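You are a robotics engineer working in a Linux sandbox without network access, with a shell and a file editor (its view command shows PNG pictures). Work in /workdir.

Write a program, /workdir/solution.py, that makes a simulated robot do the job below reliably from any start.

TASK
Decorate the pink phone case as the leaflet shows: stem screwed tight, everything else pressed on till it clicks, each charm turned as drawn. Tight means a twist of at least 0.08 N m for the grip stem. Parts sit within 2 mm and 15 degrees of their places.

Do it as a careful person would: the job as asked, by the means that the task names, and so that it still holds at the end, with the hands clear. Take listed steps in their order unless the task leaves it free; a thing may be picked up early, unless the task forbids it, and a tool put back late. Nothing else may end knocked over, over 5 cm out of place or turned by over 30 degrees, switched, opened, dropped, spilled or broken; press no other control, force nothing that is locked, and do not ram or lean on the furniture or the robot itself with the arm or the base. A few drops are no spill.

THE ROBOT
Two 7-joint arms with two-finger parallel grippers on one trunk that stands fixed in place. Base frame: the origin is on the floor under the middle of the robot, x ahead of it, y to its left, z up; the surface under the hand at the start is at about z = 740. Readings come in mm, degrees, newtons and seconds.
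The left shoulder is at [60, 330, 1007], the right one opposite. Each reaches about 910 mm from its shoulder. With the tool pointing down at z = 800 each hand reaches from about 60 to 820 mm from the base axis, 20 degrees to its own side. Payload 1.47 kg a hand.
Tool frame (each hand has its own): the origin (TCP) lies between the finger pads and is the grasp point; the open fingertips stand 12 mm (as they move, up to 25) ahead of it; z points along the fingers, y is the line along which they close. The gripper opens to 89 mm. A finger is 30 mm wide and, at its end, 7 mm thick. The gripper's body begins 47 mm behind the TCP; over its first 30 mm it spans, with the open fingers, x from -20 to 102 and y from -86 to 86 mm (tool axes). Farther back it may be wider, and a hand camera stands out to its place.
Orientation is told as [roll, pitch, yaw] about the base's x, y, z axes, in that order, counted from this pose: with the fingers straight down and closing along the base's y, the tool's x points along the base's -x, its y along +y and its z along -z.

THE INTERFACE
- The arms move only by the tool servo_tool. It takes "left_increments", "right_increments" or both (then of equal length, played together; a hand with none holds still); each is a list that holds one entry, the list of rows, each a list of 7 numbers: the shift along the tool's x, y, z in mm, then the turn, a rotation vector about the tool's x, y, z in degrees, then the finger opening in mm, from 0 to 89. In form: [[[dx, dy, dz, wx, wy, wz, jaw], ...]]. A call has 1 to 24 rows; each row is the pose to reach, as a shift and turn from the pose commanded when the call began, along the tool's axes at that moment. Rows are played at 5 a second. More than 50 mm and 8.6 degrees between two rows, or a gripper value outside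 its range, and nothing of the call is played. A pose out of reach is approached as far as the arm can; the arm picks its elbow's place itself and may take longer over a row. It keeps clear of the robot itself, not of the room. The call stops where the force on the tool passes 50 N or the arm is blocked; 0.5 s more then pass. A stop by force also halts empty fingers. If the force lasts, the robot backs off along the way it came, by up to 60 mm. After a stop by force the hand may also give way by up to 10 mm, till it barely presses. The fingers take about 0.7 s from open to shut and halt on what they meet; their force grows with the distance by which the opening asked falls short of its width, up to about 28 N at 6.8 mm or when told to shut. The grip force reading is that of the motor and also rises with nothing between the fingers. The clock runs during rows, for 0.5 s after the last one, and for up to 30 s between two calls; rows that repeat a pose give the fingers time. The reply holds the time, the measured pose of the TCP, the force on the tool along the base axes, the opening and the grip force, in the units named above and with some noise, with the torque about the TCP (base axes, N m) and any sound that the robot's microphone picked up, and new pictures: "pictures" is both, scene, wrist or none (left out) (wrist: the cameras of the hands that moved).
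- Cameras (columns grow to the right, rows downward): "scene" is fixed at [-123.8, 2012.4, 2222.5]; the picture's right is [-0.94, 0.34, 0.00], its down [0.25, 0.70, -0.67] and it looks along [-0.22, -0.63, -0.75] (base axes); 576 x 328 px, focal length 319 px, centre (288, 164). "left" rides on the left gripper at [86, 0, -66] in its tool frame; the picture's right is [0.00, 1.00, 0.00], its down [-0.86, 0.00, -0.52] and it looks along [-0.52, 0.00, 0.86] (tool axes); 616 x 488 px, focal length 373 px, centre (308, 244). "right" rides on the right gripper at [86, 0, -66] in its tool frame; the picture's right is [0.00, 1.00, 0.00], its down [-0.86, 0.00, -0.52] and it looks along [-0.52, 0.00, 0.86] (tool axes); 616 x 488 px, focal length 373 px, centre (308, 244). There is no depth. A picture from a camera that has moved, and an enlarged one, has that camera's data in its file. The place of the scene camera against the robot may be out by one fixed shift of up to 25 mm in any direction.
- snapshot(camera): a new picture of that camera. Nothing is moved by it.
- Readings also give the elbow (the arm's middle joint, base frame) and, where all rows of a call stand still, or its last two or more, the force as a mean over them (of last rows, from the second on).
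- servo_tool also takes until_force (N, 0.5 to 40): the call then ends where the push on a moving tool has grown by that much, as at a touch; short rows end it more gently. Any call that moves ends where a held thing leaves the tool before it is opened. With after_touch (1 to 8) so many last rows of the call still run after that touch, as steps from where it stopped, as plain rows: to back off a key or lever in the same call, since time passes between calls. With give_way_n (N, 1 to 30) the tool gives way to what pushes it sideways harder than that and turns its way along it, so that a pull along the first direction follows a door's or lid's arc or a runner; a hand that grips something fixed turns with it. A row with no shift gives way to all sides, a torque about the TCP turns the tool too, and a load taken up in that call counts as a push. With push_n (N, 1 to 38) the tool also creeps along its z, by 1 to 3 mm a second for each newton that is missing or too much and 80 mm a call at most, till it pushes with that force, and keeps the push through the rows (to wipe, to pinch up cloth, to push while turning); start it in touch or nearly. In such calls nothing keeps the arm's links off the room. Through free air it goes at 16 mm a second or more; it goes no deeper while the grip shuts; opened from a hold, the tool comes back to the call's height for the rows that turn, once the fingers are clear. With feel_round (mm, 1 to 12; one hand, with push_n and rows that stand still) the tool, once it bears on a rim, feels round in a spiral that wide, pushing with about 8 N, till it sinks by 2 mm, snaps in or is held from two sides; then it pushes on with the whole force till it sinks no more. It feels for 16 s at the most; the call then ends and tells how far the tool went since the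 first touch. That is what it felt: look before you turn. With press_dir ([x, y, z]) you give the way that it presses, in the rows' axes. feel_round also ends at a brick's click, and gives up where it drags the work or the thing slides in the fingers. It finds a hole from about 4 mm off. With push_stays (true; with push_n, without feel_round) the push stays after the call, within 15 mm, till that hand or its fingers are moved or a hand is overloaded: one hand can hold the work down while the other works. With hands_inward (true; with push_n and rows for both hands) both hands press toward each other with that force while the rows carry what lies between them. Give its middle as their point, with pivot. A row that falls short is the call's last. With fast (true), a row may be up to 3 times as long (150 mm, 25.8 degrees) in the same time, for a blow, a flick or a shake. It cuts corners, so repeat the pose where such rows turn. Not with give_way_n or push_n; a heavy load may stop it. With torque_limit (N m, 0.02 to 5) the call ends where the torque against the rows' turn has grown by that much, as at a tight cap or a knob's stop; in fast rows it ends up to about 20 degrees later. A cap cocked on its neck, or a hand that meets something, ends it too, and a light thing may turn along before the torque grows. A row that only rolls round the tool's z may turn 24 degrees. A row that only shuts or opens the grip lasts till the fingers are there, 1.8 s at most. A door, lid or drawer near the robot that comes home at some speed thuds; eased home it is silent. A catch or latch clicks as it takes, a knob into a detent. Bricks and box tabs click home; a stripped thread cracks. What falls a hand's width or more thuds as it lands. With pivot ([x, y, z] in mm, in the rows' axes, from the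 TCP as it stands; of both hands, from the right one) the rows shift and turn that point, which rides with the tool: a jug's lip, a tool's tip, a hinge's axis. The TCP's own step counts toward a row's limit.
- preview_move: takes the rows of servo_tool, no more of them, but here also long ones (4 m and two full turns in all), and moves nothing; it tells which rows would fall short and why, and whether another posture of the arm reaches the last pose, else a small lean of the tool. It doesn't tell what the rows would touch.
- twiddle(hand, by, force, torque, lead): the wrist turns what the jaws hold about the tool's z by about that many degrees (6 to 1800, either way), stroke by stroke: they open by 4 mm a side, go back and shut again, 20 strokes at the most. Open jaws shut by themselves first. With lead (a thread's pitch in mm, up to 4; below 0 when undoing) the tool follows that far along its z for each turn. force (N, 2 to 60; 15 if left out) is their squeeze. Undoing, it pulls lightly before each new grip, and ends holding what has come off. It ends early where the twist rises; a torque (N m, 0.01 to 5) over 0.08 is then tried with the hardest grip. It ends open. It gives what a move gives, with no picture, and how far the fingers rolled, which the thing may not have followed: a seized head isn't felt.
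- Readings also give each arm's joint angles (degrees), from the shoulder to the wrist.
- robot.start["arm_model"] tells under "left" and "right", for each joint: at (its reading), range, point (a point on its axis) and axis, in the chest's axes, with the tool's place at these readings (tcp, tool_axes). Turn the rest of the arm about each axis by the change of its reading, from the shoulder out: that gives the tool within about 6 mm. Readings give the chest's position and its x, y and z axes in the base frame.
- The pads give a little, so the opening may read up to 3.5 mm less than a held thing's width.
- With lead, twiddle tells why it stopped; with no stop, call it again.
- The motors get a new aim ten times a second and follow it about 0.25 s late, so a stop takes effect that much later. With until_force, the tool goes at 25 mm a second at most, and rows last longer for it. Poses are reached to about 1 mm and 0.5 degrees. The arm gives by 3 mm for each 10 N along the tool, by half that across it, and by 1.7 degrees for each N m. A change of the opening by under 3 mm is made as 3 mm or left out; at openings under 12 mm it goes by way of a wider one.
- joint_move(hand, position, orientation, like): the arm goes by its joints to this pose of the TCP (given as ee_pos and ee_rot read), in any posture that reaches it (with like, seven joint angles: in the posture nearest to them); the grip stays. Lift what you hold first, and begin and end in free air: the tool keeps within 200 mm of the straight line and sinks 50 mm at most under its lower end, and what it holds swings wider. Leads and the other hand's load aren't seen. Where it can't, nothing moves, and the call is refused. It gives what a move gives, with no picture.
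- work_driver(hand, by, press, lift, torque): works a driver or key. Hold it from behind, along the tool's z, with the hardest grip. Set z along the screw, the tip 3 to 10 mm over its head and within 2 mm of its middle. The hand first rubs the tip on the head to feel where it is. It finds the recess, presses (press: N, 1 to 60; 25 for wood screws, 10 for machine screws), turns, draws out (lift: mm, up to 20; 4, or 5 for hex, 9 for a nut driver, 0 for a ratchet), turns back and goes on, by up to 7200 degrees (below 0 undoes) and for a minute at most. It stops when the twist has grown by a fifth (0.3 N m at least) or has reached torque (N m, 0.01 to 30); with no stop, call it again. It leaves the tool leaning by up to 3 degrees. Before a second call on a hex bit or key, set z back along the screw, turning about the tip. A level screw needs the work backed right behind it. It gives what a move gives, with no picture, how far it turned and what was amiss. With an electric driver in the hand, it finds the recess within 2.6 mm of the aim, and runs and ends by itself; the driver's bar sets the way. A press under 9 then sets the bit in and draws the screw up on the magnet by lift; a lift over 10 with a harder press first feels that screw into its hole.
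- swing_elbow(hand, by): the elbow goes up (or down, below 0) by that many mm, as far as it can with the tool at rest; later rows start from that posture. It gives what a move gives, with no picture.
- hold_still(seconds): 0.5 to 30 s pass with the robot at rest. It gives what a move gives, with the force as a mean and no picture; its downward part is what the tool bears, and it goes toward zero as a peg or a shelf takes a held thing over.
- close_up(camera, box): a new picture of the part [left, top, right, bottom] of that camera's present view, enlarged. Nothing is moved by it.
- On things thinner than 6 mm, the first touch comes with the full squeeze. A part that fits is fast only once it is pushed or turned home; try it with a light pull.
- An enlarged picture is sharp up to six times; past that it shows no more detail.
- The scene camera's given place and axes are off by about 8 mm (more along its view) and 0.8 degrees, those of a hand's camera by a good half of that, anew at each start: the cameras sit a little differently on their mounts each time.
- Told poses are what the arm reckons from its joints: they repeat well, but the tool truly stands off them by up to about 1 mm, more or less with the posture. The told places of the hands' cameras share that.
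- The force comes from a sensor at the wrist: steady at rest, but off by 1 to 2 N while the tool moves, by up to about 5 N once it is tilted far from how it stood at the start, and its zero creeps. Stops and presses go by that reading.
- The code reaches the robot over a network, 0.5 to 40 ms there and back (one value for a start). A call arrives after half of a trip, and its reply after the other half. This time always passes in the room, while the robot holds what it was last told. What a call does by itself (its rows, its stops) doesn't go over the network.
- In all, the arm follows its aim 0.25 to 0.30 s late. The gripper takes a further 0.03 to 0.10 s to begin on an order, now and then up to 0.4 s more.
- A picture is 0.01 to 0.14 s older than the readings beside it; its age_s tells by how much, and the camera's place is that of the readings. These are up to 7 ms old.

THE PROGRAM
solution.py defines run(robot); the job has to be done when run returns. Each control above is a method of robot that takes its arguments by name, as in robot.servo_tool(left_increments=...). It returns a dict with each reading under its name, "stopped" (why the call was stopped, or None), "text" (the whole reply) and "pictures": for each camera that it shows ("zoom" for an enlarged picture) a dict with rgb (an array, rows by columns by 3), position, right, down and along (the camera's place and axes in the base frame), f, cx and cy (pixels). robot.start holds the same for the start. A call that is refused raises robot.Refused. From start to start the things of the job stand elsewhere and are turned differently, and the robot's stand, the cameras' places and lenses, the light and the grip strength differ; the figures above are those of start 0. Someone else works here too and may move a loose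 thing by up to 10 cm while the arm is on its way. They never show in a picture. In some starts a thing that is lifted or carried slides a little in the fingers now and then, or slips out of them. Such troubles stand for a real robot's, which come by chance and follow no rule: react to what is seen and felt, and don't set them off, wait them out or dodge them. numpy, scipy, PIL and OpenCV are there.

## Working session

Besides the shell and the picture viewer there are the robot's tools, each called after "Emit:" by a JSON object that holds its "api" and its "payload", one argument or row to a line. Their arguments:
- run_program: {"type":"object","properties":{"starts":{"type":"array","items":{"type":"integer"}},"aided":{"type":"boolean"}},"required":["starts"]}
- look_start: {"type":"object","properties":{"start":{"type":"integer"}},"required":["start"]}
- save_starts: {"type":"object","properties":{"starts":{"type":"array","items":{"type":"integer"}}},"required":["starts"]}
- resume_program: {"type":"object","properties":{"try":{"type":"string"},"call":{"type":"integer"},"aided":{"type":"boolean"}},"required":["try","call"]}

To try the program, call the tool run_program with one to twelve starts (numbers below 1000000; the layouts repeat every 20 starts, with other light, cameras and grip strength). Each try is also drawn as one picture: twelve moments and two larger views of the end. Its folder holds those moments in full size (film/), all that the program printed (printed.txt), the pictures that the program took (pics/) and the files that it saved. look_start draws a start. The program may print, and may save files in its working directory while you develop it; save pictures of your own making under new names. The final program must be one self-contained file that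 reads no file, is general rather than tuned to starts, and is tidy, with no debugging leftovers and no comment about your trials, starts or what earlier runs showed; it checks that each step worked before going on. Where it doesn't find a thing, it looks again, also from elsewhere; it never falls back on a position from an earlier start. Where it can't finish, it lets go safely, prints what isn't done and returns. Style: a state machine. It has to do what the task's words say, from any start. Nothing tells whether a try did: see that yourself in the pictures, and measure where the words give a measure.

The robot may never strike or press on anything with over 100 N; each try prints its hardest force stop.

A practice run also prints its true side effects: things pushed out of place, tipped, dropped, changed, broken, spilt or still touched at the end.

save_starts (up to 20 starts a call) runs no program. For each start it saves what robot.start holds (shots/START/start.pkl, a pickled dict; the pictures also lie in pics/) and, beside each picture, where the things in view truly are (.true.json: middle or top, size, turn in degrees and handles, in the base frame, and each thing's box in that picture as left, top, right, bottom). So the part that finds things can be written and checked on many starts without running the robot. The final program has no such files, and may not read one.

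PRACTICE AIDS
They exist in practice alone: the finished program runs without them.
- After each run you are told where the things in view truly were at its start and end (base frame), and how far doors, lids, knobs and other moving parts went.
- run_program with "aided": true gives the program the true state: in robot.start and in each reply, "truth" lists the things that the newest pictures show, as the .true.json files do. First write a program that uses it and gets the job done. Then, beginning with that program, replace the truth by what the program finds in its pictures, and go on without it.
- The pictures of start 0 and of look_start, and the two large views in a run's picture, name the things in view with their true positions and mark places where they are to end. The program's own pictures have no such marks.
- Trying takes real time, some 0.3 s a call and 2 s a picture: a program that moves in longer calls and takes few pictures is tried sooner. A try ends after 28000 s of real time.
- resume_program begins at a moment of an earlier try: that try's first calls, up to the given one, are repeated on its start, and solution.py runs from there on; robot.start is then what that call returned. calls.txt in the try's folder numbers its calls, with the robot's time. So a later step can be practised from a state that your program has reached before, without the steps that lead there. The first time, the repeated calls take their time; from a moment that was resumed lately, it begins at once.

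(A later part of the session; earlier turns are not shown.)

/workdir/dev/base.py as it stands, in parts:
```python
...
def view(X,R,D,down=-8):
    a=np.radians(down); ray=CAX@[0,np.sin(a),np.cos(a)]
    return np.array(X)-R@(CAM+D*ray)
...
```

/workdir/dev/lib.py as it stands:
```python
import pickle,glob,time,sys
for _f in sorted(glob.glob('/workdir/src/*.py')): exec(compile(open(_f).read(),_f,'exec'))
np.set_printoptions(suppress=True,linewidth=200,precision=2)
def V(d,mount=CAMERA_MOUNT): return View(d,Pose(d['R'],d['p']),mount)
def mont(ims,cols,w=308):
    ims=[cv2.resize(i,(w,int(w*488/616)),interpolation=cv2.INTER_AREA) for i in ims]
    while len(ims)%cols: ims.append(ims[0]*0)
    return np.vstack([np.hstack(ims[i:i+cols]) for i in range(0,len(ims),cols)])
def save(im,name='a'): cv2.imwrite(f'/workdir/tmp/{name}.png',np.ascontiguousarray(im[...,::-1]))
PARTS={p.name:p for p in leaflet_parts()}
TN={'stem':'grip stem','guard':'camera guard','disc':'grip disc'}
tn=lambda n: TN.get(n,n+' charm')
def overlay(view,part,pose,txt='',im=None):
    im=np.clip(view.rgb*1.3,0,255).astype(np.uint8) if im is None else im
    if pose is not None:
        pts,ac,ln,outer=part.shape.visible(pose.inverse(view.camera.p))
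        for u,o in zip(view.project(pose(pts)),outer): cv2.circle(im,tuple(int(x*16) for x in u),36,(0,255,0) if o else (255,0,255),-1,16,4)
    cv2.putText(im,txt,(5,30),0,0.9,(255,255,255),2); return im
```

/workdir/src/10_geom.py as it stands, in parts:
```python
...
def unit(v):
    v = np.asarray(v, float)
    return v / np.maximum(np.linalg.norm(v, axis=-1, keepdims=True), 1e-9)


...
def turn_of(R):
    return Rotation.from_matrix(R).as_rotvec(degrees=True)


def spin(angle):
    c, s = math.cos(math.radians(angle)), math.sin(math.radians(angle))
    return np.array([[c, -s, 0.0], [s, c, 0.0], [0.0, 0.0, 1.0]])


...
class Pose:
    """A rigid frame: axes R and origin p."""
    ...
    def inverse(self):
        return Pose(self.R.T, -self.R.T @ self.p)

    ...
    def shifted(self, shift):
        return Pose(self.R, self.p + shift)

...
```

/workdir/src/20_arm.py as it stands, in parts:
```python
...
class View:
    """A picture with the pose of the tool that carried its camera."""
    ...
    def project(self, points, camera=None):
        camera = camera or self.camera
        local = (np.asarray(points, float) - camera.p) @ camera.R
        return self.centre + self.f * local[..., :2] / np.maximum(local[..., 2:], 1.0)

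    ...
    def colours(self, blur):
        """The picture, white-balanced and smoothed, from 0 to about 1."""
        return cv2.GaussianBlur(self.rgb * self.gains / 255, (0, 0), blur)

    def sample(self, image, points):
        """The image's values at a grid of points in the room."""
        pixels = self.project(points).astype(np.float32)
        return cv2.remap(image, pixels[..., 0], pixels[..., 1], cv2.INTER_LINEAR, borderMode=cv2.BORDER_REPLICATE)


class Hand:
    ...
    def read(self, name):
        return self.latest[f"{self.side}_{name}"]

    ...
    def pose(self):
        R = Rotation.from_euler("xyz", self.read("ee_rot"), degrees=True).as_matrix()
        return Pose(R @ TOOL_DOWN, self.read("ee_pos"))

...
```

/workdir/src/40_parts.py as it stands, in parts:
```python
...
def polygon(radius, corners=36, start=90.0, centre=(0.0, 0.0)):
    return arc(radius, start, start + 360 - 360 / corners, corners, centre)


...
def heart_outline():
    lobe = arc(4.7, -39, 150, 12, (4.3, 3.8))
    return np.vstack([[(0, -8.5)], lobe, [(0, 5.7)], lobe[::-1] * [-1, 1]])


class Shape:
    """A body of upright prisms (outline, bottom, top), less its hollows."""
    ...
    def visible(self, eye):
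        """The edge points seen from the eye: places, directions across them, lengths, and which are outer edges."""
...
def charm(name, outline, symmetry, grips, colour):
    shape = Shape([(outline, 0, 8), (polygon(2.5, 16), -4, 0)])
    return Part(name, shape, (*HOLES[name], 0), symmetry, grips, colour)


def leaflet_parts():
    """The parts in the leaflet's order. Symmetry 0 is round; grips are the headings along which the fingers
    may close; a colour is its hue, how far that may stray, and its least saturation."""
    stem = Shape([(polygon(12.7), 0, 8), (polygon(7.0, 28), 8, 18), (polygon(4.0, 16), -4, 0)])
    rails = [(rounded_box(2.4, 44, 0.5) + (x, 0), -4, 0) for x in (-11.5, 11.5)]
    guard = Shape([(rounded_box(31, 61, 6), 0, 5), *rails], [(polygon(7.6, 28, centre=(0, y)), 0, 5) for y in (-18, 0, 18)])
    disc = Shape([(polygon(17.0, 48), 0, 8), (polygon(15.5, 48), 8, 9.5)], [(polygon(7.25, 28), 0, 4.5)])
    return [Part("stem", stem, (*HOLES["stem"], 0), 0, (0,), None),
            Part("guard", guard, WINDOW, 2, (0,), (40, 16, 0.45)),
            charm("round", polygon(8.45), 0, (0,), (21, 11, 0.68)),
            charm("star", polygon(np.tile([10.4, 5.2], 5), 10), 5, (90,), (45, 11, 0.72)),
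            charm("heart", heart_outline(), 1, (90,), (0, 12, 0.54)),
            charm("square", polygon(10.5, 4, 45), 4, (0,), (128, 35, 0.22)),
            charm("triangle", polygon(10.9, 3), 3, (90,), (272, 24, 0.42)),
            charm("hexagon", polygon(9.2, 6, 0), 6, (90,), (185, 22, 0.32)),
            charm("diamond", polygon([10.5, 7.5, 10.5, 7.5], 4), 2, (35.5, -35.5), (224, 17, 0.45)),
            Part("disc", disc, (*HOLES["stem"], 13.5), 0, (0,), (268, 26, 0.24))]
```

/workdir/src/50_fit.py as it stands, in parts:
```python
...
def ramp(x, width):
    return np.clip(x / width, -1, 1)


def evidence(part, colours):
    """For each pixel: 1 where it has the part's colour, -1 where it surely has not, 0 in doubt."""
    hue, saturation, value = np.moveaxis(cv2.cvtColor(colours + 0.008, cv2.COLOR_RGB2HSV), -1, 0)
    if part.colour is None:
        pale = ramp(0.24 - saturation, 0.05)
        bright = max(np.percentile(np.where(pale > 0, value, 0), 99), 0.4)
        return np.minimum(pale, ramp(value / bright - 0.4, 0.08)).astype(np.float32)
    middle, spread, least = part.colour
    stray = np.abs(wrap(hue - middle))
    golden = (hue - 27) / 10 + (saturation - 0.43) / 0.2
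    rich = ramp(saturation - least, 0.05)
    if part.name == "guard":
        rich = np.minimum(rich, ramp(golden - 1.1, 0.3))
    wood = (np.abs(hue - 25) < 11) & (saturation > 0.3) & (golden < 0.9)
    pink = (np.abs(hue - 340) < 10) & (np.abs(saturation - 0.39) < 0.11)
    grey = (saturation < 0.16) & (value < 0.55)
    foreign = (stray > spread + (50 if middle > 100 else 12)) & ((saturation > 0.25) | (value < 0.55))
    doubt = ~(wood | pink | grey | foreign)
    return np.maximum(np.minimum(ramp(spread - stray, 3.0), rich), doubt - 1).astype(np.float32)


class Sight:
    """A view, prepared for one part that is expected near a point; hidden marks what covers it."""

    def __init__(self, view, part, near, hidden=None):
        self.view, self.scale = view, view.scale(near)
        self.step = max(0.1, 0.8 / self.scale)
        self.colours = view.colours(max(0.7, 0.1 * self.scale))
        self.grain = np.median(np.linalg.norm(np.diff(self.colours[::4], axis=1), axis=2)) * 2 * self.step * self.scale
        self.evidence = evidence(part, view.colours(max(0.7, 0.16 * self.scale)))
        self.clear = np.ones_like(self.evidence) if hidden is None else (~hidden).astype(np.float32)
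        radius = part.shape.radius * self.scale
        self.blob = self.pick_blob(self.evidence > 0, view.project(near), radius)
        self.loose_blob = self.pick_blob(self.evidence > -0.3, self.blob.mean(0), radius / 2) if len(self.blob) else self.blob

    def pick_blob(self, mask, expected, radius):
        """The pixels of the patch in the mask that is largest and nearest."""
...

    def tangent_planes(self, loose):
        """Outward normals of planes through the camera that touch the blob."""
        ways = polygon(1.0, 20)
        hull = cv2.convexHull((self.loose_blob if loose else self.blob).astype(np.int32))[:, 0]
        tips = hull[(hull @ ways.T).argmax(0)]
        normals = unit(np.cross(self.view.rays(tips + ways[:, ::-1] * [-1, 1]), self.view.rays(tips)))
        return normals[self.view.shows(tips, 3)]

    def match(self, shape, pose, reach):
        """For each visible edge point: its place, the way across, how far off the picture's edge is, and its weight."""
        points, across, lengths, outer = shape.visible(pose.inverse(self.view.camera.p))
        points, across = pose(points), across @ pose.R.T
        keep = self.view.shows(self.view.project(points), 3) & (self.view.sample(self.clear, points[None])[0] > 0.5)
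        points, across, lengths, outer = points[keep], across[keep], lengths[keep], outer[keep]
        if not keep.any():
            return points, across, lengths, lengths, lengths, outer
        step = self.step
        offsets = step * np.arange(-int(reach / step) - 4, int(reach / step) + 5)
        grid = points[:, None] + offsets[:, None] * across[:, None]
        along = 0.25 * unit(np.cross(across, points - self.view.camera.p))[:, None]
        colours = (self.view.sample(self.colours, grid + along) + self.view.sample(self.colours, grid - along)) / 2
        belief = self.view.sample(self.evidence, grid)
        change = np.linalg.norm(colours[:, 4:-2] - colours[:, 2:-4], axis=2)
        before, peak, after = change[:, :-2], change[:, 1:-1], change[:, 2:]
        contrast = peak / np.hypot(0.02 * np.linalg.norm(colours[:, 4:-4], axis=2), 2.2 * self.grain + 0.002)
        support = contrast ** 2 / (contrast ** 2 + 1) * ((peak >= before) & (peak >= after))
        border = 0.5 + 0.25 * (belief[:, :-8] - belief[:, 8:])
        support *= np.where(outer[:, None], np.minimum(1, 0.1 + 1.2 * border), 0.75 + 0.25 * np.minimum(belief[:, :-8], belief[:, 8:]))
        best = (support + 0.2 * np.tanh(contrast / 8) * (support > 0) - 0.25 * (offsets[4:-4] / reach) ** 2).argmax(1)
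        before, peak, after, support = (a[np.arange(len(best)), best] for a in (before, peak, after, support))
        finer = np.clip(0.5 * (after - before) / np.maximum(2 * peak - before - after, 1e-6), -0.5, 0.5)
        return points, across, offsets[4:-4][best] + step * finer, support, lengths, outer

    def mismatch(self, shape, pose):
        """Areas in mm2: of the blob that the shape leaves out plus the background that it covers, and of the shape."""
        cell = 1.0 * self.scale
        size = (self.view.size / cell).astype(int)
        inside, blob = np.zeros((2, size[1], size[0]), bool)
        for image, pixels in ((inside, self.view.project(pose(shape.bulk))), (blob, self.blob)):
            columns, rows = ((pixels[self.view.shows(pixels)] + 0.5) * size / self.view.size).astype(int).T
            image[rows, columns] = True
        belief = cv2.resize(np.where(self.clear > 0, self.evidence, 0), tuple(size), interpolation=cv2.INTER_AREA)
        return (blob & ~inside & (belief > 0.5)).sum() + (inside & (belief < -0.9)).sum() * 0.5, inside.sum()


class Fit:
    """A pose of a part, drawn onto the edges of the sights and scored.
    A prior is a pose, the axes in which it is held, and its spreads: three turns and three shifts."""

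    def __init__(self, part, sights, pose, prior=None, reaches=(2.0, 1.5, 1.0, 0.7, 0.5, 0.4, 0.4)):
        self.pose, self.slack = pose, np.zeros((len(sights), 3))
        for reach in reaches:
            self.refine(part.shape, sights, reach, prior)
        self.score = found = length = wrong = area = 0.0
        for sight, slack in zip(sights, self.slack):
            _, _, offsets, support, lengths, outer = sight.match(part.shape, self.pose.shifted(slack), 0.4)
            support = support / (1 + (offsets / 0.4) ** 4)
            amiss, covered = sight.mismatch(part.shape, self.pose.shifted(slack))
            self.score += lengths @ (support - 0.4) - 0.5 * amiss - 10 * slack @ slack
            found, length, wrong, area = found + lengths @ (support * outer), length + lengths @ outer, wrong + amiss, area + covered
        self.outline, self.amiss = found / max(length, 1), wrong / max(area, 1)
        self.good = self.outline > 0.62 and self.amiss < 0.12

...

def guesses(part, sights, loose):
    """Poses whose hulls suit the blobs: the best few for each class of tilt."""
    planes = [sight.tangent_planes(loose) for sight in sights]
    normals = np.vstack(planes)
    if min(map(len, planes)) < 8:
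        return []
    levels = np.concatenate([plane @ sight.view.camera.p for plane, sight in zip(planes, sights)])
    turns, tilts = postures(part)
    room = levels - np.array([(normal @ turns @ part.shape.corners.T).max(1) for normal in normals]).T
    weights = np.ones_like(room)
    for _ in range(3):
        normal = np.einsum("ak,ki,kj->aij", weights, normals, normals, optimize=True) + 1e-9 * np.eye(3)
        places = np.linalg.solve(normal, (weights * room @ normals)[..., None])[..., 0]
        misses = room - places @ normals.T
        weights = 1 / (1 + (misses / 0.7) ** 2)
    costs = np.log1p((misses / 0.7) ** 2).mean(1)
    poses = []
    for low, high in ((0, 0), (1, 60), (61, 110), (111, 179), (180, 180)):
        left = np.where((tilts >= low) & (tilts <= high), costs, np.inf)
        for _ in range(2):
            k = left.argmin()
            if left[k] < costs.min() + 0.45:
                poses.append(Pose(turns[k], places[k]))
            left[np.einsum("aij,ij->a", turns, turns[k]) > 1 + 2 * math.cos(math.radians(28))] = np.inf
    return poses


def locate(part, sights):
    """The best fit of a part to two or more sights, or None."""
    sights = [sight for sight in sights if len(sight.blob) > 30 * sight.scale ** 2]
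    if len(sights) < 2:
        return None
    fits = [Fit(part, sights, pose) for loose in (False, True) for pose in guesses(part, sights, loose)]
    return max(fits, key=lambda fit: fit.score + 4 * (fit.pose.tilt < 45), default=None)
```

View /workdir/tmp/a.png

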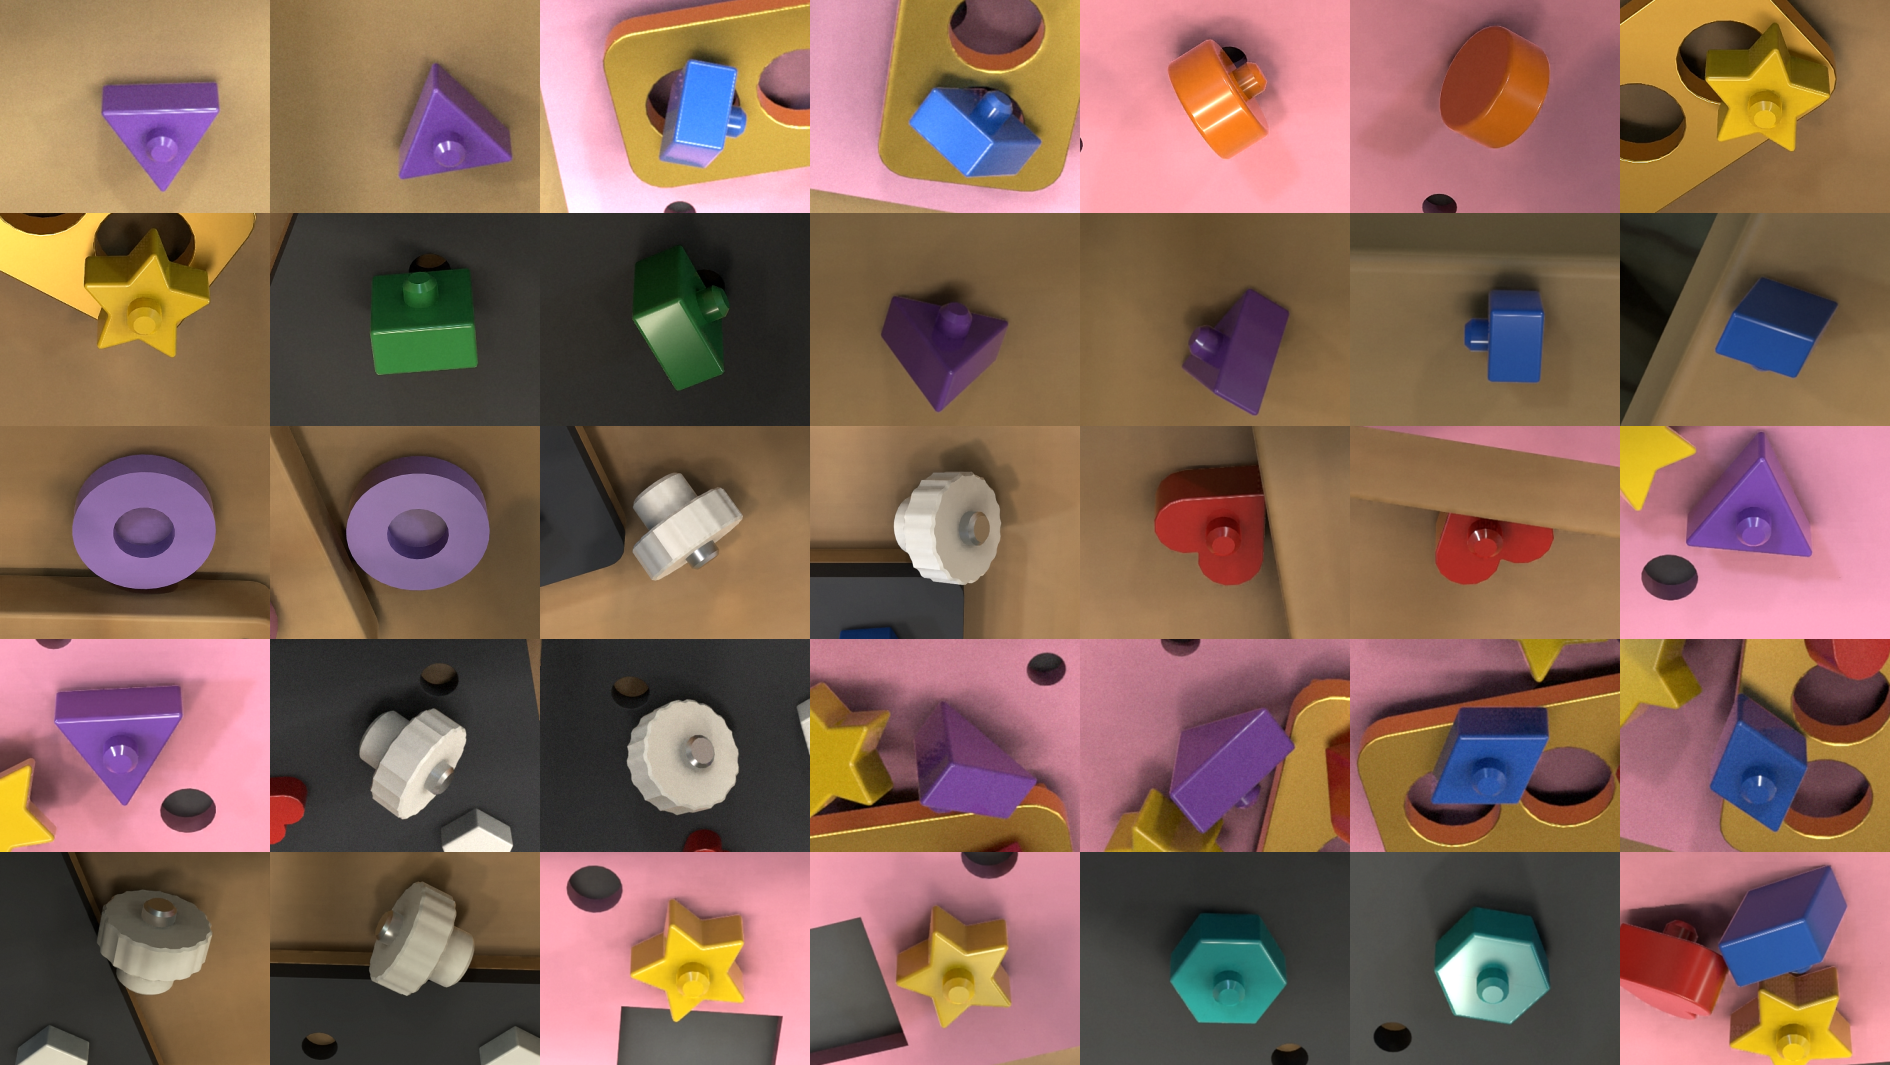

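```bash
cd /workdir && python - <<'E'
s=open('src/50_fit.py').read()
s=s.replace('''    doubt = ~(wood | pink | grey | foreign)
    return np.maximum(np.minimum(ramp(spread - stray, 3.0), rich), doubt - 1).astype(np.float32)
''','''    doubt = ~(wood | pink | grey | foreign)
    washed = doubt & (stray < 0.7 * spread) & (saturation > 0.55 * least)
    return np.maximum(np.minimum(ramp(spread - stray, 3.0), rich), doubt + 1.5 * washed - 1.0 - washed).astype(np.float32)
'''.replace("doubt + 1.5 * washed - 1.0 - washed","doubt + 0.5 * washed - 1.0"))
s=s.replace('''"""For each pixel: 1 where it has the part's colour, -1 where it surely has not, 0 in doubt."""''','''"""For each pixel: 1 where it has the part's colour, 0.5 if washed out by glare, 0 in doubt, -1 where it has not."""''')
s=s.replace('''        self.blob = self.pick_blob(self.evidence > 0, view.project(near), radius)
        self.loose_blob = self.pick_blob(self.evidence > -0.3, self.blob.mean(0), radius / 2) if len(self.blob) else self.blob
''','''        self.blobs = [self.pick_blob(self.evidence > least, view.project(near), radius) for least in (0.7, 0.2, -0.3)]
        self.blob = self.blobs[0] if len(self.blobs[0]) > 60 * self.scale ** 2 else self.blobs[1]
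        slope = np.hypot(*(np.linalg.norm(cv2.Sobel(self.colours, -1, *way), axis=2) for way in ((1, 0), (0, 1))))
        self.lines = self.contrast(slope * self.step * self.scale / 4, self.colours) > 1.6

    def contrast(self, change, colours):
        """A change of colour over two steps, as a multiple of what shading and grain would give."""
        return change / np.hypot(0.02 * np.linalg.norm(colours, axis=2), 2.2 * self.grain + 0.002)
''')
s=s.replace("contrast = peak / np.hypot(0.02 * np.linalg.norm(colours[:, 4:-4], axis=2), 2.2 * self.grain + 0.002)","contrast = self.contrast(peak, colours[:, 4:-4])")
s=s.replace('''    def tangent_planes(self, loose):''','''    def tangent_planes(self, blob):''').replace("(self.loose_blob if loose else self.blob).astype","blob.astype")
s=s.replace('''        return (blob & ~inside & (belief > 0.5)).sum() + (inside & (belief < -0.9)).sum() * 0.5, inside.sum()
''','''        return (blob & ~inside & (belief > 0.5)).sum() + (inside & (belief < -0.9)).sum() * 0.5, inside.sum()

    def unexplained(self, shape, pose):
        """The area in mm2 of lines in the picture that lie on the shape, away from all its edges."""
        canvas = np.zeros(self.lines.shape, np.uint8)
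        cv2.fillConvexPoly(canvas, cv2.convexHull(self.view.project(pose(shape.corners)).astype(np.int32)), 1)
        for pixel in self.view.project(pose(shape.visible(pose.inverse(self.view.camera.p))[0])).astype(int):
            cv2.circle(canvas, pixel.tolist(), int(1.1 * self.scale), 0, -1)
        return (self.lines & (canvas * self.clear * (self.evidence + 0.3) > 0)).sum() / self.scale ** 2
''')
s=s.replace("            self.score += lengths @ (support - 0.4) - 0.5 * amiss - 10 * slack @ slack\n","""            self.score += lengths @ (support - 0.35) - 0.5 * amiss - 10 * slack @ slack
            self.score -= 2 * sight.unexplained(part.shape, self.pose.shifted(slack))
""")
s=s.replace("self.amiss < 0.12","self.amiss < 0.2")
s=s.replace("def guesses(part, sights, loose):","def guesses(part, sights, blobs):").replace("[sight.tangent_planes(loose) for sight in sights]","[sight.tangent_planes(blob) for sight, blob in zip(sights, blobs)]")
s=s.replace('''    fits = [Fit(part, sights, pose) for loose in (False, True) for pose in guesses(part, sights, loose)]
''','''    fits = []
    for blobs in zip(*(sight.blobs for sight in sights)):
        if min(map(len, blobs)) > 100:
            fits += [Fit(part, sights, pose) for pose in guesses(part, sights, blobs)]
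''')
open('src/50_fit.py','w').write(s)
s=open('src/40_parts.py').read()
s=s.replace("(polygon(2.5, 16), -4, 0)])","(polygon(2.5, 16), -2.8, 0), (polygon(1.8, 12), -4, -2.8)])")
s=s.replace("(polygon(4.0, 16), -4, 0)])","(polygon(4.0, 16), -3, 0), (polygon(3.2, 16), -4, -3)])")
open('src/40_parts.py','w').write(s)
E
python tmp/t4.py '01[45]'
```

```text
015_start33/ heart [-1.25  0.75  0.29] yaw 1.0 tilt 175.4/180 score 19 out 0.66 amiss 0.13 [0.14 0.01 0.02]
015_start34/ star [ 0.11 -0.63  0.03] yaw -0.2 tilt 13.2/28 score -38 out 0.55 amiss 0.10 [0.22 0.03 0.15]
015_start37/ heart [ 1.76 -2.33  2.71] yaw -179.3 tilt 135.7/44 score 1 out 0.72 amiss 0.06 [0.24 0.26 0.01]
137 median [ 0.11  0.04 -0.64  0.    0.65  0.9   0.01  0.64] 
mad [0.62 0.59 0.77 0.01 0.75 0.07 0.01 0.15]
```

View /workdir/tmp/a.png

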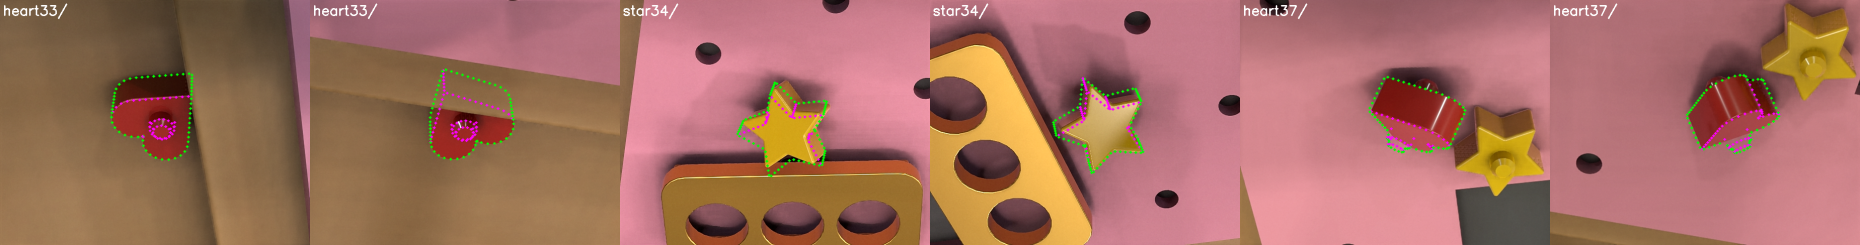

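```bash
cd /workdir && cat > tmp/t6.py <<'E'
exec(open('dev/lib.py').read())
CAL=pickle.load(open('tmp/cal.pkl','rb'))
A={n:[] for n in PARTS}
for f in sorted(glob.glob('runs/01[45]*/data.pkl')):
  D=pickle.load(open(f,'rb'))
  for n,part in PARTS.items():
    ds=D.get(tn(n),[])
    if len(ds)<2 or tn(n) not in ds[0]['truth']: continue
    t=ds[0]['truth'][tn(n)]; c=CAL[f,ds[0]['side']]
    S=[Sight(View(d,Pose(d['R'],d['p']),Pose(c[0],c[1]),c[4]),part,np.array(t['centre'])) for d in ds]
    F=locate(part,S)
    if not F.good or abs(F.pose.tilt-t['tilt'])>4: continue
    for s,k in zip(S,F.slack):
        P=F.pose.shifted(k); pts,ac,off,sup,ln,outer=s.match(part.shape,P,0.7)
        m=sup>0.6
        A[n].append(np.c_[P.inverse(pts),ac@P.R,off,outer][m])
pickle.dump(A,open('tmp/res.pkl','wb'))
ims=[]
for n,a in A.items():
    a=np.vstack(a); part=PARTS[n]; print(n,end=': ')
    for z in np.unique(part.shape.corners[:,2]):
        for o in (1,0):
            m=(abs(a[:,2]-z)<.01)&(a[:,7]==o)
            if m.sum()>30: print('z%.1f%s %.2f'%(z,'o' if o else 'i',np.median(a[m,6])),end=' | ')
    m=~np.isin(a[:,2].round(2),part.shape.corners[:,2].round(2))&(a[:,7]==1); print('vert %.2f'%np.median(a[m,6]))
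    S=385/2/(part.shape.radius*1.05); im=np.zeros((385,385,3),np.uint8)
    top=5 if n=='guard' else 8
    b=a[(abs(a[:,2]-top)<.01)&(a[:,7]==1)]
    for p in np.unique(b[:,:2].round(2),axis=0):
        q=b[np.abs(b[:,:2]-p).max(1)<.02]; o=np.median(q[:,6]); d=unit(q[:,3:5].mean(0))
        u=np.array([192+p[0]*S,192-p[1]*S]); cv2.circle(im,u.astype(int).tolist(),2,(255,255,255),-1)
        cv2.line(im,u.astype(int).tolist(),(u+d*[1,-1]*o*100).astype(int).tolist(),(0,255,0) if o>0 else (255,60,60),2)
    ims.append(im)
save(np.vstack([np.hstack(ims[:5]),np.hstack(ims[5:])]))
E
python tmp/t6.py
```

```text
stem: z-3.0i 0.03 | z0.0o 0.02 | z0.0i -0.09 | z8.0o 0.06 | z8.0i -0.19 | z18.0o -0.42 | z18.0i -0.00 | vert 0.17
guard: z-4.0o 0.29 | z0.0o -0.02 | z5.0o -0.02 | z5.0i 0.01 | vert 0.13
round: z0.0o -0.18 | z8.0o -0.10 | z8.0i 0.03 | vert 0.08
star: z-4.0i -0.10 | z-2.8i 0.07 | z0.0o -0.07 | z0.0i -0.06 | z8.0o -0.03 | z8.0i 0.07 | vert -0.29
heart: z-2.8i -0.07 | z0.0o -0.05 | z0.0i 0.11 | z8.0o -0.03 | z8.0i -0.00 | vert -0.04
square: z0.0o -0.08 | z0.0i -0.12 | z8.0o -0.06 | z8.0i -0.02 | vert -0.03
triangle: z-4.0i -0.06 | z-2.8i 0.01 | z0.0o -0.02 | z0.0i 0.00 | z8.0o -0.01 | z8.0i 0.04 | vert -0.13
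hexagon: z-2.8i 0.06 | z0.0o -0.09 | z0.0i 0.06 | z8.0o -0.06 | z8.0i 0.01 | vert 0.04
diamond: z-4.0o -0.39 | z-2.8i 0.01 | z0.0o -0.08 | z0.0i -0.03 | z8.0o -0.04 | z8.0i 0.09 | vert -0.05
disc: z0.0o 0.01 | z0.0i -0.03 | z8.0o -0.01 | z8.0i 0.01 | z9.5o 0.16 | z9.5i -0.01 | vert -0.02
```

View /workdir/tmp/a.png

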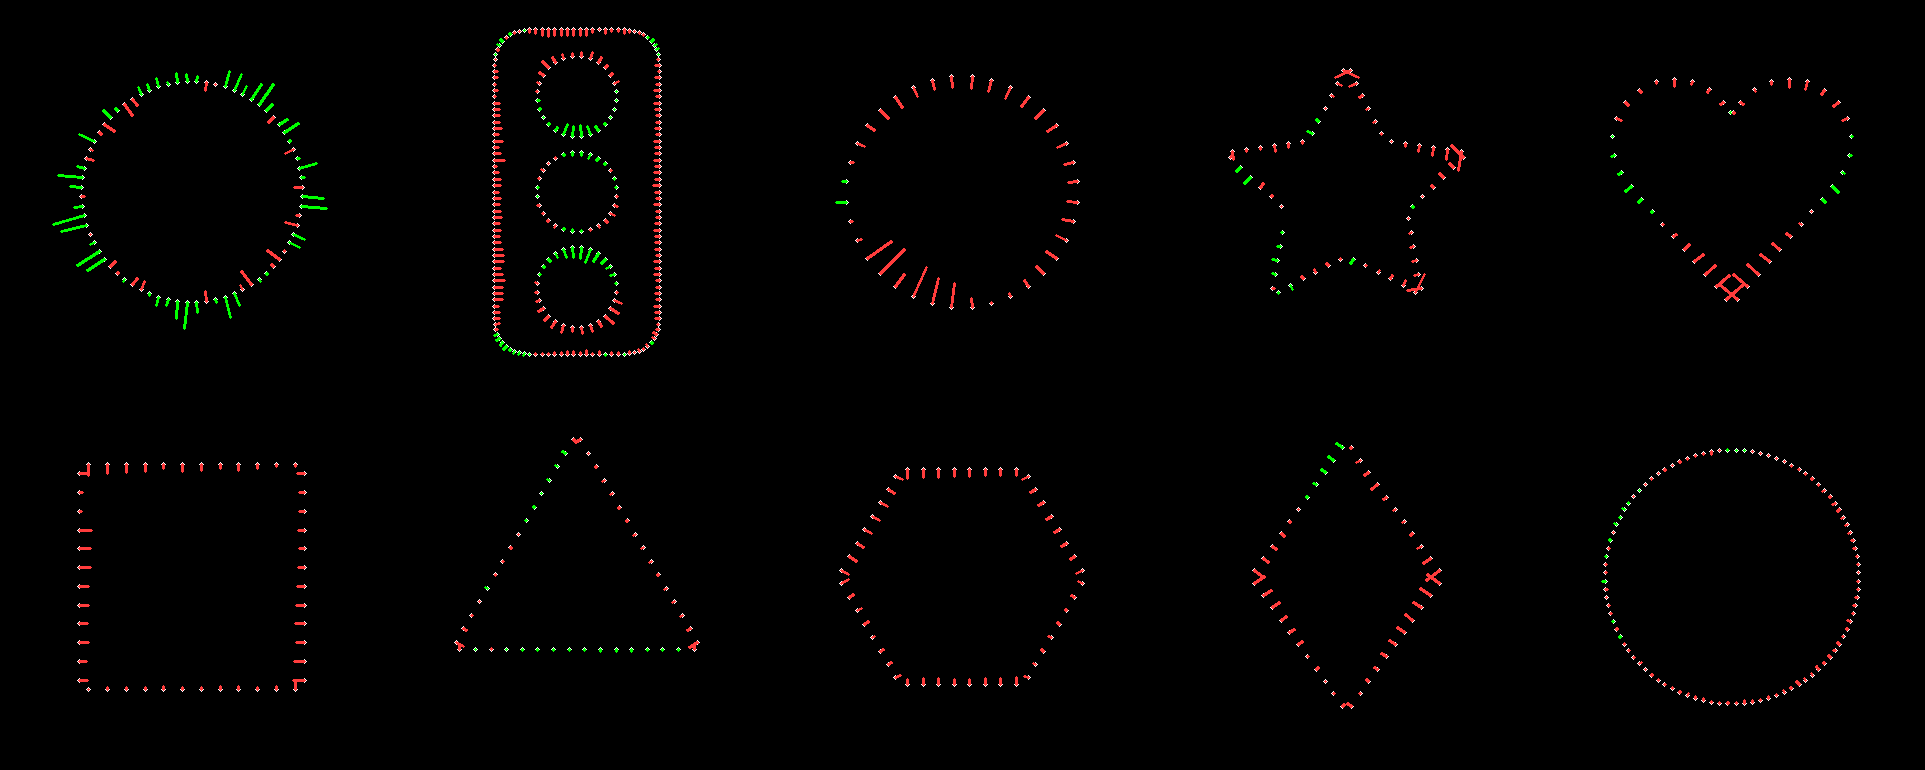

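```bash
cd /workdir && python - <<'E'
import re
s=open('src/50_fit.py').read()
s=s.replace('''    """A view, prepared for one part that is expected near a point; hidden marks what covers it."""

    def __init__(self, view, part, near, hidden=None):''','''    """A view, prepared for one part that is expected near a point."""

    def __init__(self, view, part, near):''')
s=s.replace("        self.clear = np.ones_like(self.evidence) if hidden is None else (~hidden).astype(np.float32)\n","")
s=s.replace(" & (self.view.sample(self.clear, points[None])[0] > 0.5)","")
s=s.replace("np.where(self.clear > 0, self.evidence, 0)","self.evidence")
s=s.replace("(canvas * self.clear * (self.evidence + 0.3) > 0)","(canvas > 0) & (self.evidence > -0.3)")
open('src/50_fit.py','w').write(s)
s=open('src/40_parts.py').read()
s=s.replace("Shape([(outline, 0, 8), (polygon(2.5, 16), -2.8, 0),","Shape([(outline, 0.1, 7.9), (polygon(2.5, 16), -2.8, 0.1),")
s=s.replace("(-18, 0, 18)","(-17.9, 0, 17.9)").replace("[(0, -8.5)]","[(0, -8.3)]").replace("polygon(12.7)","polygon(12.75)")
open('src/40_parts.py','w').write(s)
E
cat > tmp/t7.py <<'E'
exec(open('dev/lib.py').read())
A=pickle.load(open('tmp/res.pkl','rb'))
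for n,a in A.items():
    a=np.vstack(a); a=a[a[:,2]<-0.5]
    if len(a)>20: print(n,len(a),'peg offset',np.linalg.lstsq(a[:,3:6],a[:,6],rcond=None)[0])
CAL=pickle.load(open('tmp/cal.pkl','rb'))
G={'stem':(0,26,-5),'guard':(0,31,1),'round':(0,17,1),'star':(90,19,1),'heart':(90,16,1),'square':(0,15,1),'triangle':(90,16,1),'hexagon':(90,16,1),'diamond':(35.5,12,1),'disc':(0,34,-2.5)}
ims=[]
for n,part in PARTS.items():
 for f in sorted(glob.glob('runs/015*/data.pkl')):
    D=pickle.load(open(f,'rb'))
    for d in D.get('hand '+tn(n),[])[:1]:
        c=CAL[f,d['side']]; v=View(d,Pose(d['R'],d['p']),Pose(c[0],c[1]),c[4]); t=d['truth'].get(tn(n))
        if not t: print(n,'no truth'); continue
        P=Pose(spin(t['yaw']),t['centre']); P=P.shifted(-P.R@part.shape.middle); E=v.tool.inverse@P
        S=Sight(v,part,P.p)
        F=max((Fit(part,[S],P.shifted(v.tool.R@[dx,0,0]),(P,v.tool.R,(2,10,3,5,1,5))) for dx in(-1.5,0,1.5)),key=lambda F:F.score)
        H=v.tool.inverse@F.pose
        print('%-8s'%n,f[14:16],'gap',d['gap'],'fit',H.p,'truth',E.p,'dR',turn_of(H.R@E.R.T).round(1),'T',t['tilt'],'out %.2f amiss %.2f'%(F.outline,F.amiss))
        if f[14:16] in('26','30','33'): ims.append(overlay(v,part,F.pose,n))
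save(mont(ims[:30],6,310))
E
python tmp/t7.py
```

```text
stem 151 peg offset [ 0.02 -0.28  0.1 ]
guard 667 peg offset [-0.01 -0.05 -0.47]
round 61 peg offset [ 0.01 -0.02  0.23]
star 123 peg offset [0.06 0.04 0.11]
heart 93 peg offset [-0.01  0.18  0.1 ]
square 73 peg offset [0.16 0.04 0.21]
triangle 203 peg offset [0.   0.03 0.15]
hexagon 65 peg offset [ 0.03 -0.03  0.12]
diamond 148 peg offset [ 0.04 -0.    0.21]
stem     26 gap 25.9 fit [-2.16 -0.01 28.89] truth [-0.4   0.69 26.4 ] dR [0.5 2.7 0.3] T 0 out 0.60 amiss 0.16
stem     30 gap 26.0 fit [-1.95  0.16 29.7 ] truth [-0.05 -0.19 26.9 ] dR [ 0.5  0.6 -0.9] T 0 out 0.66 amiss 0.12
stem     33 gap 25.9 fit [-2.04 -0.18 28.96] truth [ 0.45  0.74 27.09] dR [ 1.1  2.3 -0.3] T 2 out 0.62 amiss 0.15
stem     34 gap 26.1 fit [-3.13 -0.12 29.85] truth [-0.25  0.49 26.5 ] dR [ 0.6  1.3 -0.4] T 1 out 0.56 amiss 0.11
stem     37 gap 26.0 fit [-3.16  0.1  28.79] truth [-1.6   0.54 26.9 ] dR [ 0.5  2.1 -0.3] T 0 out 0.61 amiss 0.17
stem     7/ gap 26.0 fit [-0.39  0.42 28.53] truth [ 1.05  0.3  25.9 ] dR [-0.9  5.5 -0.3] T 1 out 0.46 amiss 0.55
guard    26 gap 30.8 fit [-1.67  0.03 27.38] truth [ 0.14  0.2  26.2 ] dR [ 0.  -1.4 -0.1] T 1 out 0.88 amiss 0.00
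guard    30 gap 0.0 fit [-26.3  -50.12  71.33] truth [-26.06 -50.31  71.19] dR [0.5 0.1 0.4] T 0 out 0.89 amiss 0.04
guard    33 gap 30.7 fit [-0.94  0.2  26.85] truth [ 0.17 -0.58 25.7 ] dR [-0.1 -0.6 -0.2] T 0 out 0.90 amiss 0.01
guard    34 gap 30.7 fit [-0.68  0.02 27.11] truth [ 0.53 -0.94 25.3 ] dR [-0.5 -1.   0.1] T 0 out 0.92 amiss 0.01
guard    37 gap 31.2 fit [-3.06 -0.05 27.18] truth [-2.2  -0.29 25.7 ] dR [-0.  -0.9  0.1] T 0 out 0.89 amiss 0.01
guard    7/ gap 31.2 fit [-0.99  0.12 27.92] truth [ 0.24 -0.65 26.6 ] dR [-0.5 -1.   0.3] T 1 out 0.94 amiss 0.01
round    26 gap 16.8 fit [-4.37  0.39 31.64] truth [-0.45  0.9  28.15] dR [-0.3 -3.3 -0.3] T 1 out 0.84 amiss 0.14
round    30 gap 16.8 fit [-3.3   0.31 30.95] truth [ 0.35  0.3  28.25] dR [-0.  -1.2 -0.8] T 0 out 0.92 amiss 0.01
round    33 gap 17.3 fit [-3.56  0.18 31.32] truth [-0.35 -0.1  28.25] dR [ 1.  -1.2 -0.5] T 3 out 0.90 amiss 0.01
round    34 gap 16.8 fit [-0.95  0.05 31.32] truth [ 0.97  0.84 27.75] dR [ 0.7  1.3 -0.2] T 1 out 0.91 amiss 0.00
round    37 gap 16.8 fit [-4.18  0.13 31.17] truth [-1.05  0.09 27.25] dR [-0.1 -1.  -0.9] T 0 out 0.93 amiss 0.00
round    7/ gap 16.8 fit [-2.56 -0.21 31.02] truth [ 0.15  0.1  28.55] dR [ 0.2 -0.2  1.2] T 0 out 0.91 amiss 0.04
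star     26 gap 18.9 fit [-3.19  1.11 30.34] truth [-0.62  0.83 28.55] dR [ 1.2 -0.2 -0.2] T 1 out 0.83 amiss 0.00
star     30 gap 18.8 fit [-0.65  1.14 29.72] truth [ 0.03  1.13 28.25] dR [-0.7  1.5  0.1] T 1 out 0.78 amiss 0.01
star     33 gap 18.7 fit [-2.89  1.07 29.99] truth [-1.23  0.58 28.25] dR [ 1.  -0.1  0.1] T 0 out 0.79 amiss 0.00
star     34 gap 19.1 fit [-0.22 -0.63 29.89] truth [ 0.97 -1.24 28.55] dR [-1.9  1.5  0.5] T 3 out 0.82 amiss 0.00
star     37 gap 18.8 fit [-2.37  0.92 29.76] truth [-0.33  1.02 27.55] dR [ 0.6  0.8 -0.5] T 1 out 0.80 amiss 0.00
heart    26 gap 16.4 fit [-0.68 -0.36 28.34] truth [ 0.53 -0.42 27.45] dR [-0.3 -0.1 -0.8] T 0 out 0.84 amiss 0.04
heart    30 gap 16.4 fit [-0.26 -0.19 29.57] truth [ 0.25 -0.16 28.15] dR [ 0.7 -0.4  0.3] T 1 out 0.80 amiss 0.05
heart    33 gap 16.3 fit [-1.13  0.09 28.6 ] truth [-0.42  1.76 27.65] dR [-0.3 -0.9  0. ] T 1 out 0.65 amiss 0.27
heart    34 gap 16.8 fit [-0.42 -0.13 28.06] truth [-0.54 -0.15 27.15] dR [0.5 0.4 2.3] T 1 out 0.70 amiss 0.02
heart    37 gap 16.8 fit [-0.91 -0.28 28.21] truth [-0.44 -0.54 27.75] dR [ 0.6 -0.7  0.9] T 1 out 0.80 amiss 0.06
heart    7/ gap 16.4 fit [-1.12 -0.15 28.91] truth [-0.23 -0.53 28.35] dR [-0.4 -0.7  0.5] T 1 out 0.80 amiss 0.04
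square   26 gap 15.0 fit [ 0.41 -0.19 27.79] truth [-0.72 -0.22 28.95] dR [-1.3  1.4  1.7] T 2 out 0.76 amiss 0.12
square   30 gap 15.2 fit [ 1.09 -0.33 27.63] truth [ 0.17  0.18 27.55] dR [3.2 2.6 3.4] T 1 out 0.73 amiss 0.02
square   33 gap 15.1 fit [-0.55  0.24 29.86] truth [-0.02 -0.32 28.45] dR [-2.5  1.3 -0. ] T 4 out 0.74 amiss 0.06
square   34 gap 15.2 fit [-1.18 -0.14 30.  ] truth [ 0.25 -0.26 27.35] dR [ 0.1  1.4 -0.1] T 1 out 0.88 amiss 0.00
square   37 gap 14.8 fit [-0.48 -0.57 28.82] truth [ 0.25 -0.   28.75] dR [2.2 1.5 3.5] T 0 out 0.86 amiss 0.00
square   7/ gap 14.8 fit [-0.43  0.23 28.93] truth [ 0.6   0.59 27.05] dR [ 0.   2.5 -1.1] T 1 out 0.93 amiss 0.01
triangle 26 gap 16.1 fit [-2.65  2.42 30.23] truth [-0.68  2.81 27.64] dR [-0.4  0.3 -0.2] T 1 out 0.91 amiss 0.00
triangle 30 gap 16.4 fit [-1.99 -2.28 29.99] truth [-0.76 -3.31 28.26] dR [-0.   0.8 -0.7] T 1 out 0.82 amiss 0.02
triangle 33 gap 16.1 fit [-2.65 -2.76 30.01] truth [-0.92 -1.9  28.15] dR [ 0.9  0.7 -0.1] T 1 out 0.84 amiss 0.00
triangle 34 gap 16.5 fit [-2.42  2.3  30.26] truth [-1.26  3.07 27.45] dR [0.1 2.1 0.7] T 0 out 0.76 amiss 0.00
triangle 37 gap 16.0 fit [-2.37 -2.52 30.55] truth [-0.84 -2.47 28.94] dR [ 0.2  0.9 -0.5] T 1 out 0.86 amiss 0.02
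hexagon  26 gap 16.1 fit [-2.5   0.32 29.88] truth [ 0.28 -0.91 27.34] dR [ 0.  -0.8  0.6] T 3 out 0.87 amiss 0.02
hexagon  30 gap 16.0 fit [-2.11  0.1  29.54] truth [-0.26 -0.42 27.95] dR [ 1.  -0.3  0.7] T 1 out 0.95 amiss 0.02
hexagon  33 gap 16.1 fit [-2.52  0.32 29.99] truth [-0.3   0.38 27.55] dR [ 0.1  0.1 -0.5] T 0 out 0.81 amiss 0.10
hexagon  34 gap 15.8 fit [-2.08  0.18 31.62] truth [ 0.76 -0.26 28.14] dR [-0.1 -0.3  0.6] T 1 out 0.88 amiss 0.05
hexagon  37 gap 16.0 fit [-2.51  0.01 30.34] truth [ 0.15  0.   27.45] dR [ 0.2 -0.3 -0.3] T 1 out 0.89 amiss 0.02
hexagon  7/ gap 16.0 fit [-1.97 -0.13 29.59] truth [ 0.26  0.91 26.96] dR [-0.1 -0.5  0.2] T 2 out 0.84 amiss 0.13
diamond  26 gap 12.2 fit [-4.5   0.16 31.42] truth [-0.93 -1.19 27.55] dR [-0.2  0.3 -0. ] T 1 out 0.87 amiss 0.01
diamond  30 gap 12.4 fit [-3.11  0.2  31.36] truth [-1.45 -0.76 28.46] dR [ 0.1  0.3 -0.5] T 1 out 0.89 amiss 0.01
diamond  33 gap 12.5 fit [-3.48 -0.1  30.66] truth [ 0.07  1.31 28.75] dR [-0.4  0.8 -1.3] T 0 out 0.87 amiss 0.02
diamond  34 gap 12.5 fit [-5.65 -0.03 33.48] truth [-0.32 -0.79 28.95] dR [ 0.3 -2.3  0.7] T 1 out 0.80 amiss 0.03
diamond  37 gap 12.4 fit [-5.09  0.11 31.23] truth [-1.41 -0.35 28.45] dR [ 0.3  0.3 -0.3] T 1 out 0.90 amiss 0.04
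diamond  7/ gap 12.4 fit [-4.94  0.14 31.89] truth [-0.75 -0.17 27.95] dR [-0.2 -2.7  0.1] T 1 out 0.84 amiss 0.21
disc     26 gap 0.0 fit [ 0.52  1.28 70.03] truth [ 1.03 -0.05 70.25] dR [-0.  -0.2 -0.2] T 0 out 0.90 amiss 0.00
disc     30 gap 34.0 fit [-0.76  0.1  26.15] truth [-0.52 -0.5  26.65] dR [ 0.4 -1.   0. ] T 1 out 0.84 amiss 0.07
disc     33 gap 0.0 fit [ 5.28  6.99 75.66] truth [ 9.11  6.71 70.33] dR [ 0.3  9.7 -0.1] T 0 out 0.96 amiss 0.00
disc     34 gap 34.0 fit [-0.17 -0.03 27.7 ] truth [-0.07  0.4  27.15] dR [-0.  -0.1 -0.2] T 0 out 0.84 amiss 0.03
disc     37 gap 34.0 fit [-0.01 -0.06 27.08] truth [ 0.53  0.16 27.45] dR [-0.4 -0.  -0.8] T 0 out 0.88 amiss 0.07
disc     7/ gap 0.0 fit [-38.02 -78.92  70.74] truth [-37.4  -78.92  70.74] dR [0. 0. 0.] T 0 out 0.00 amiss 0.00
```

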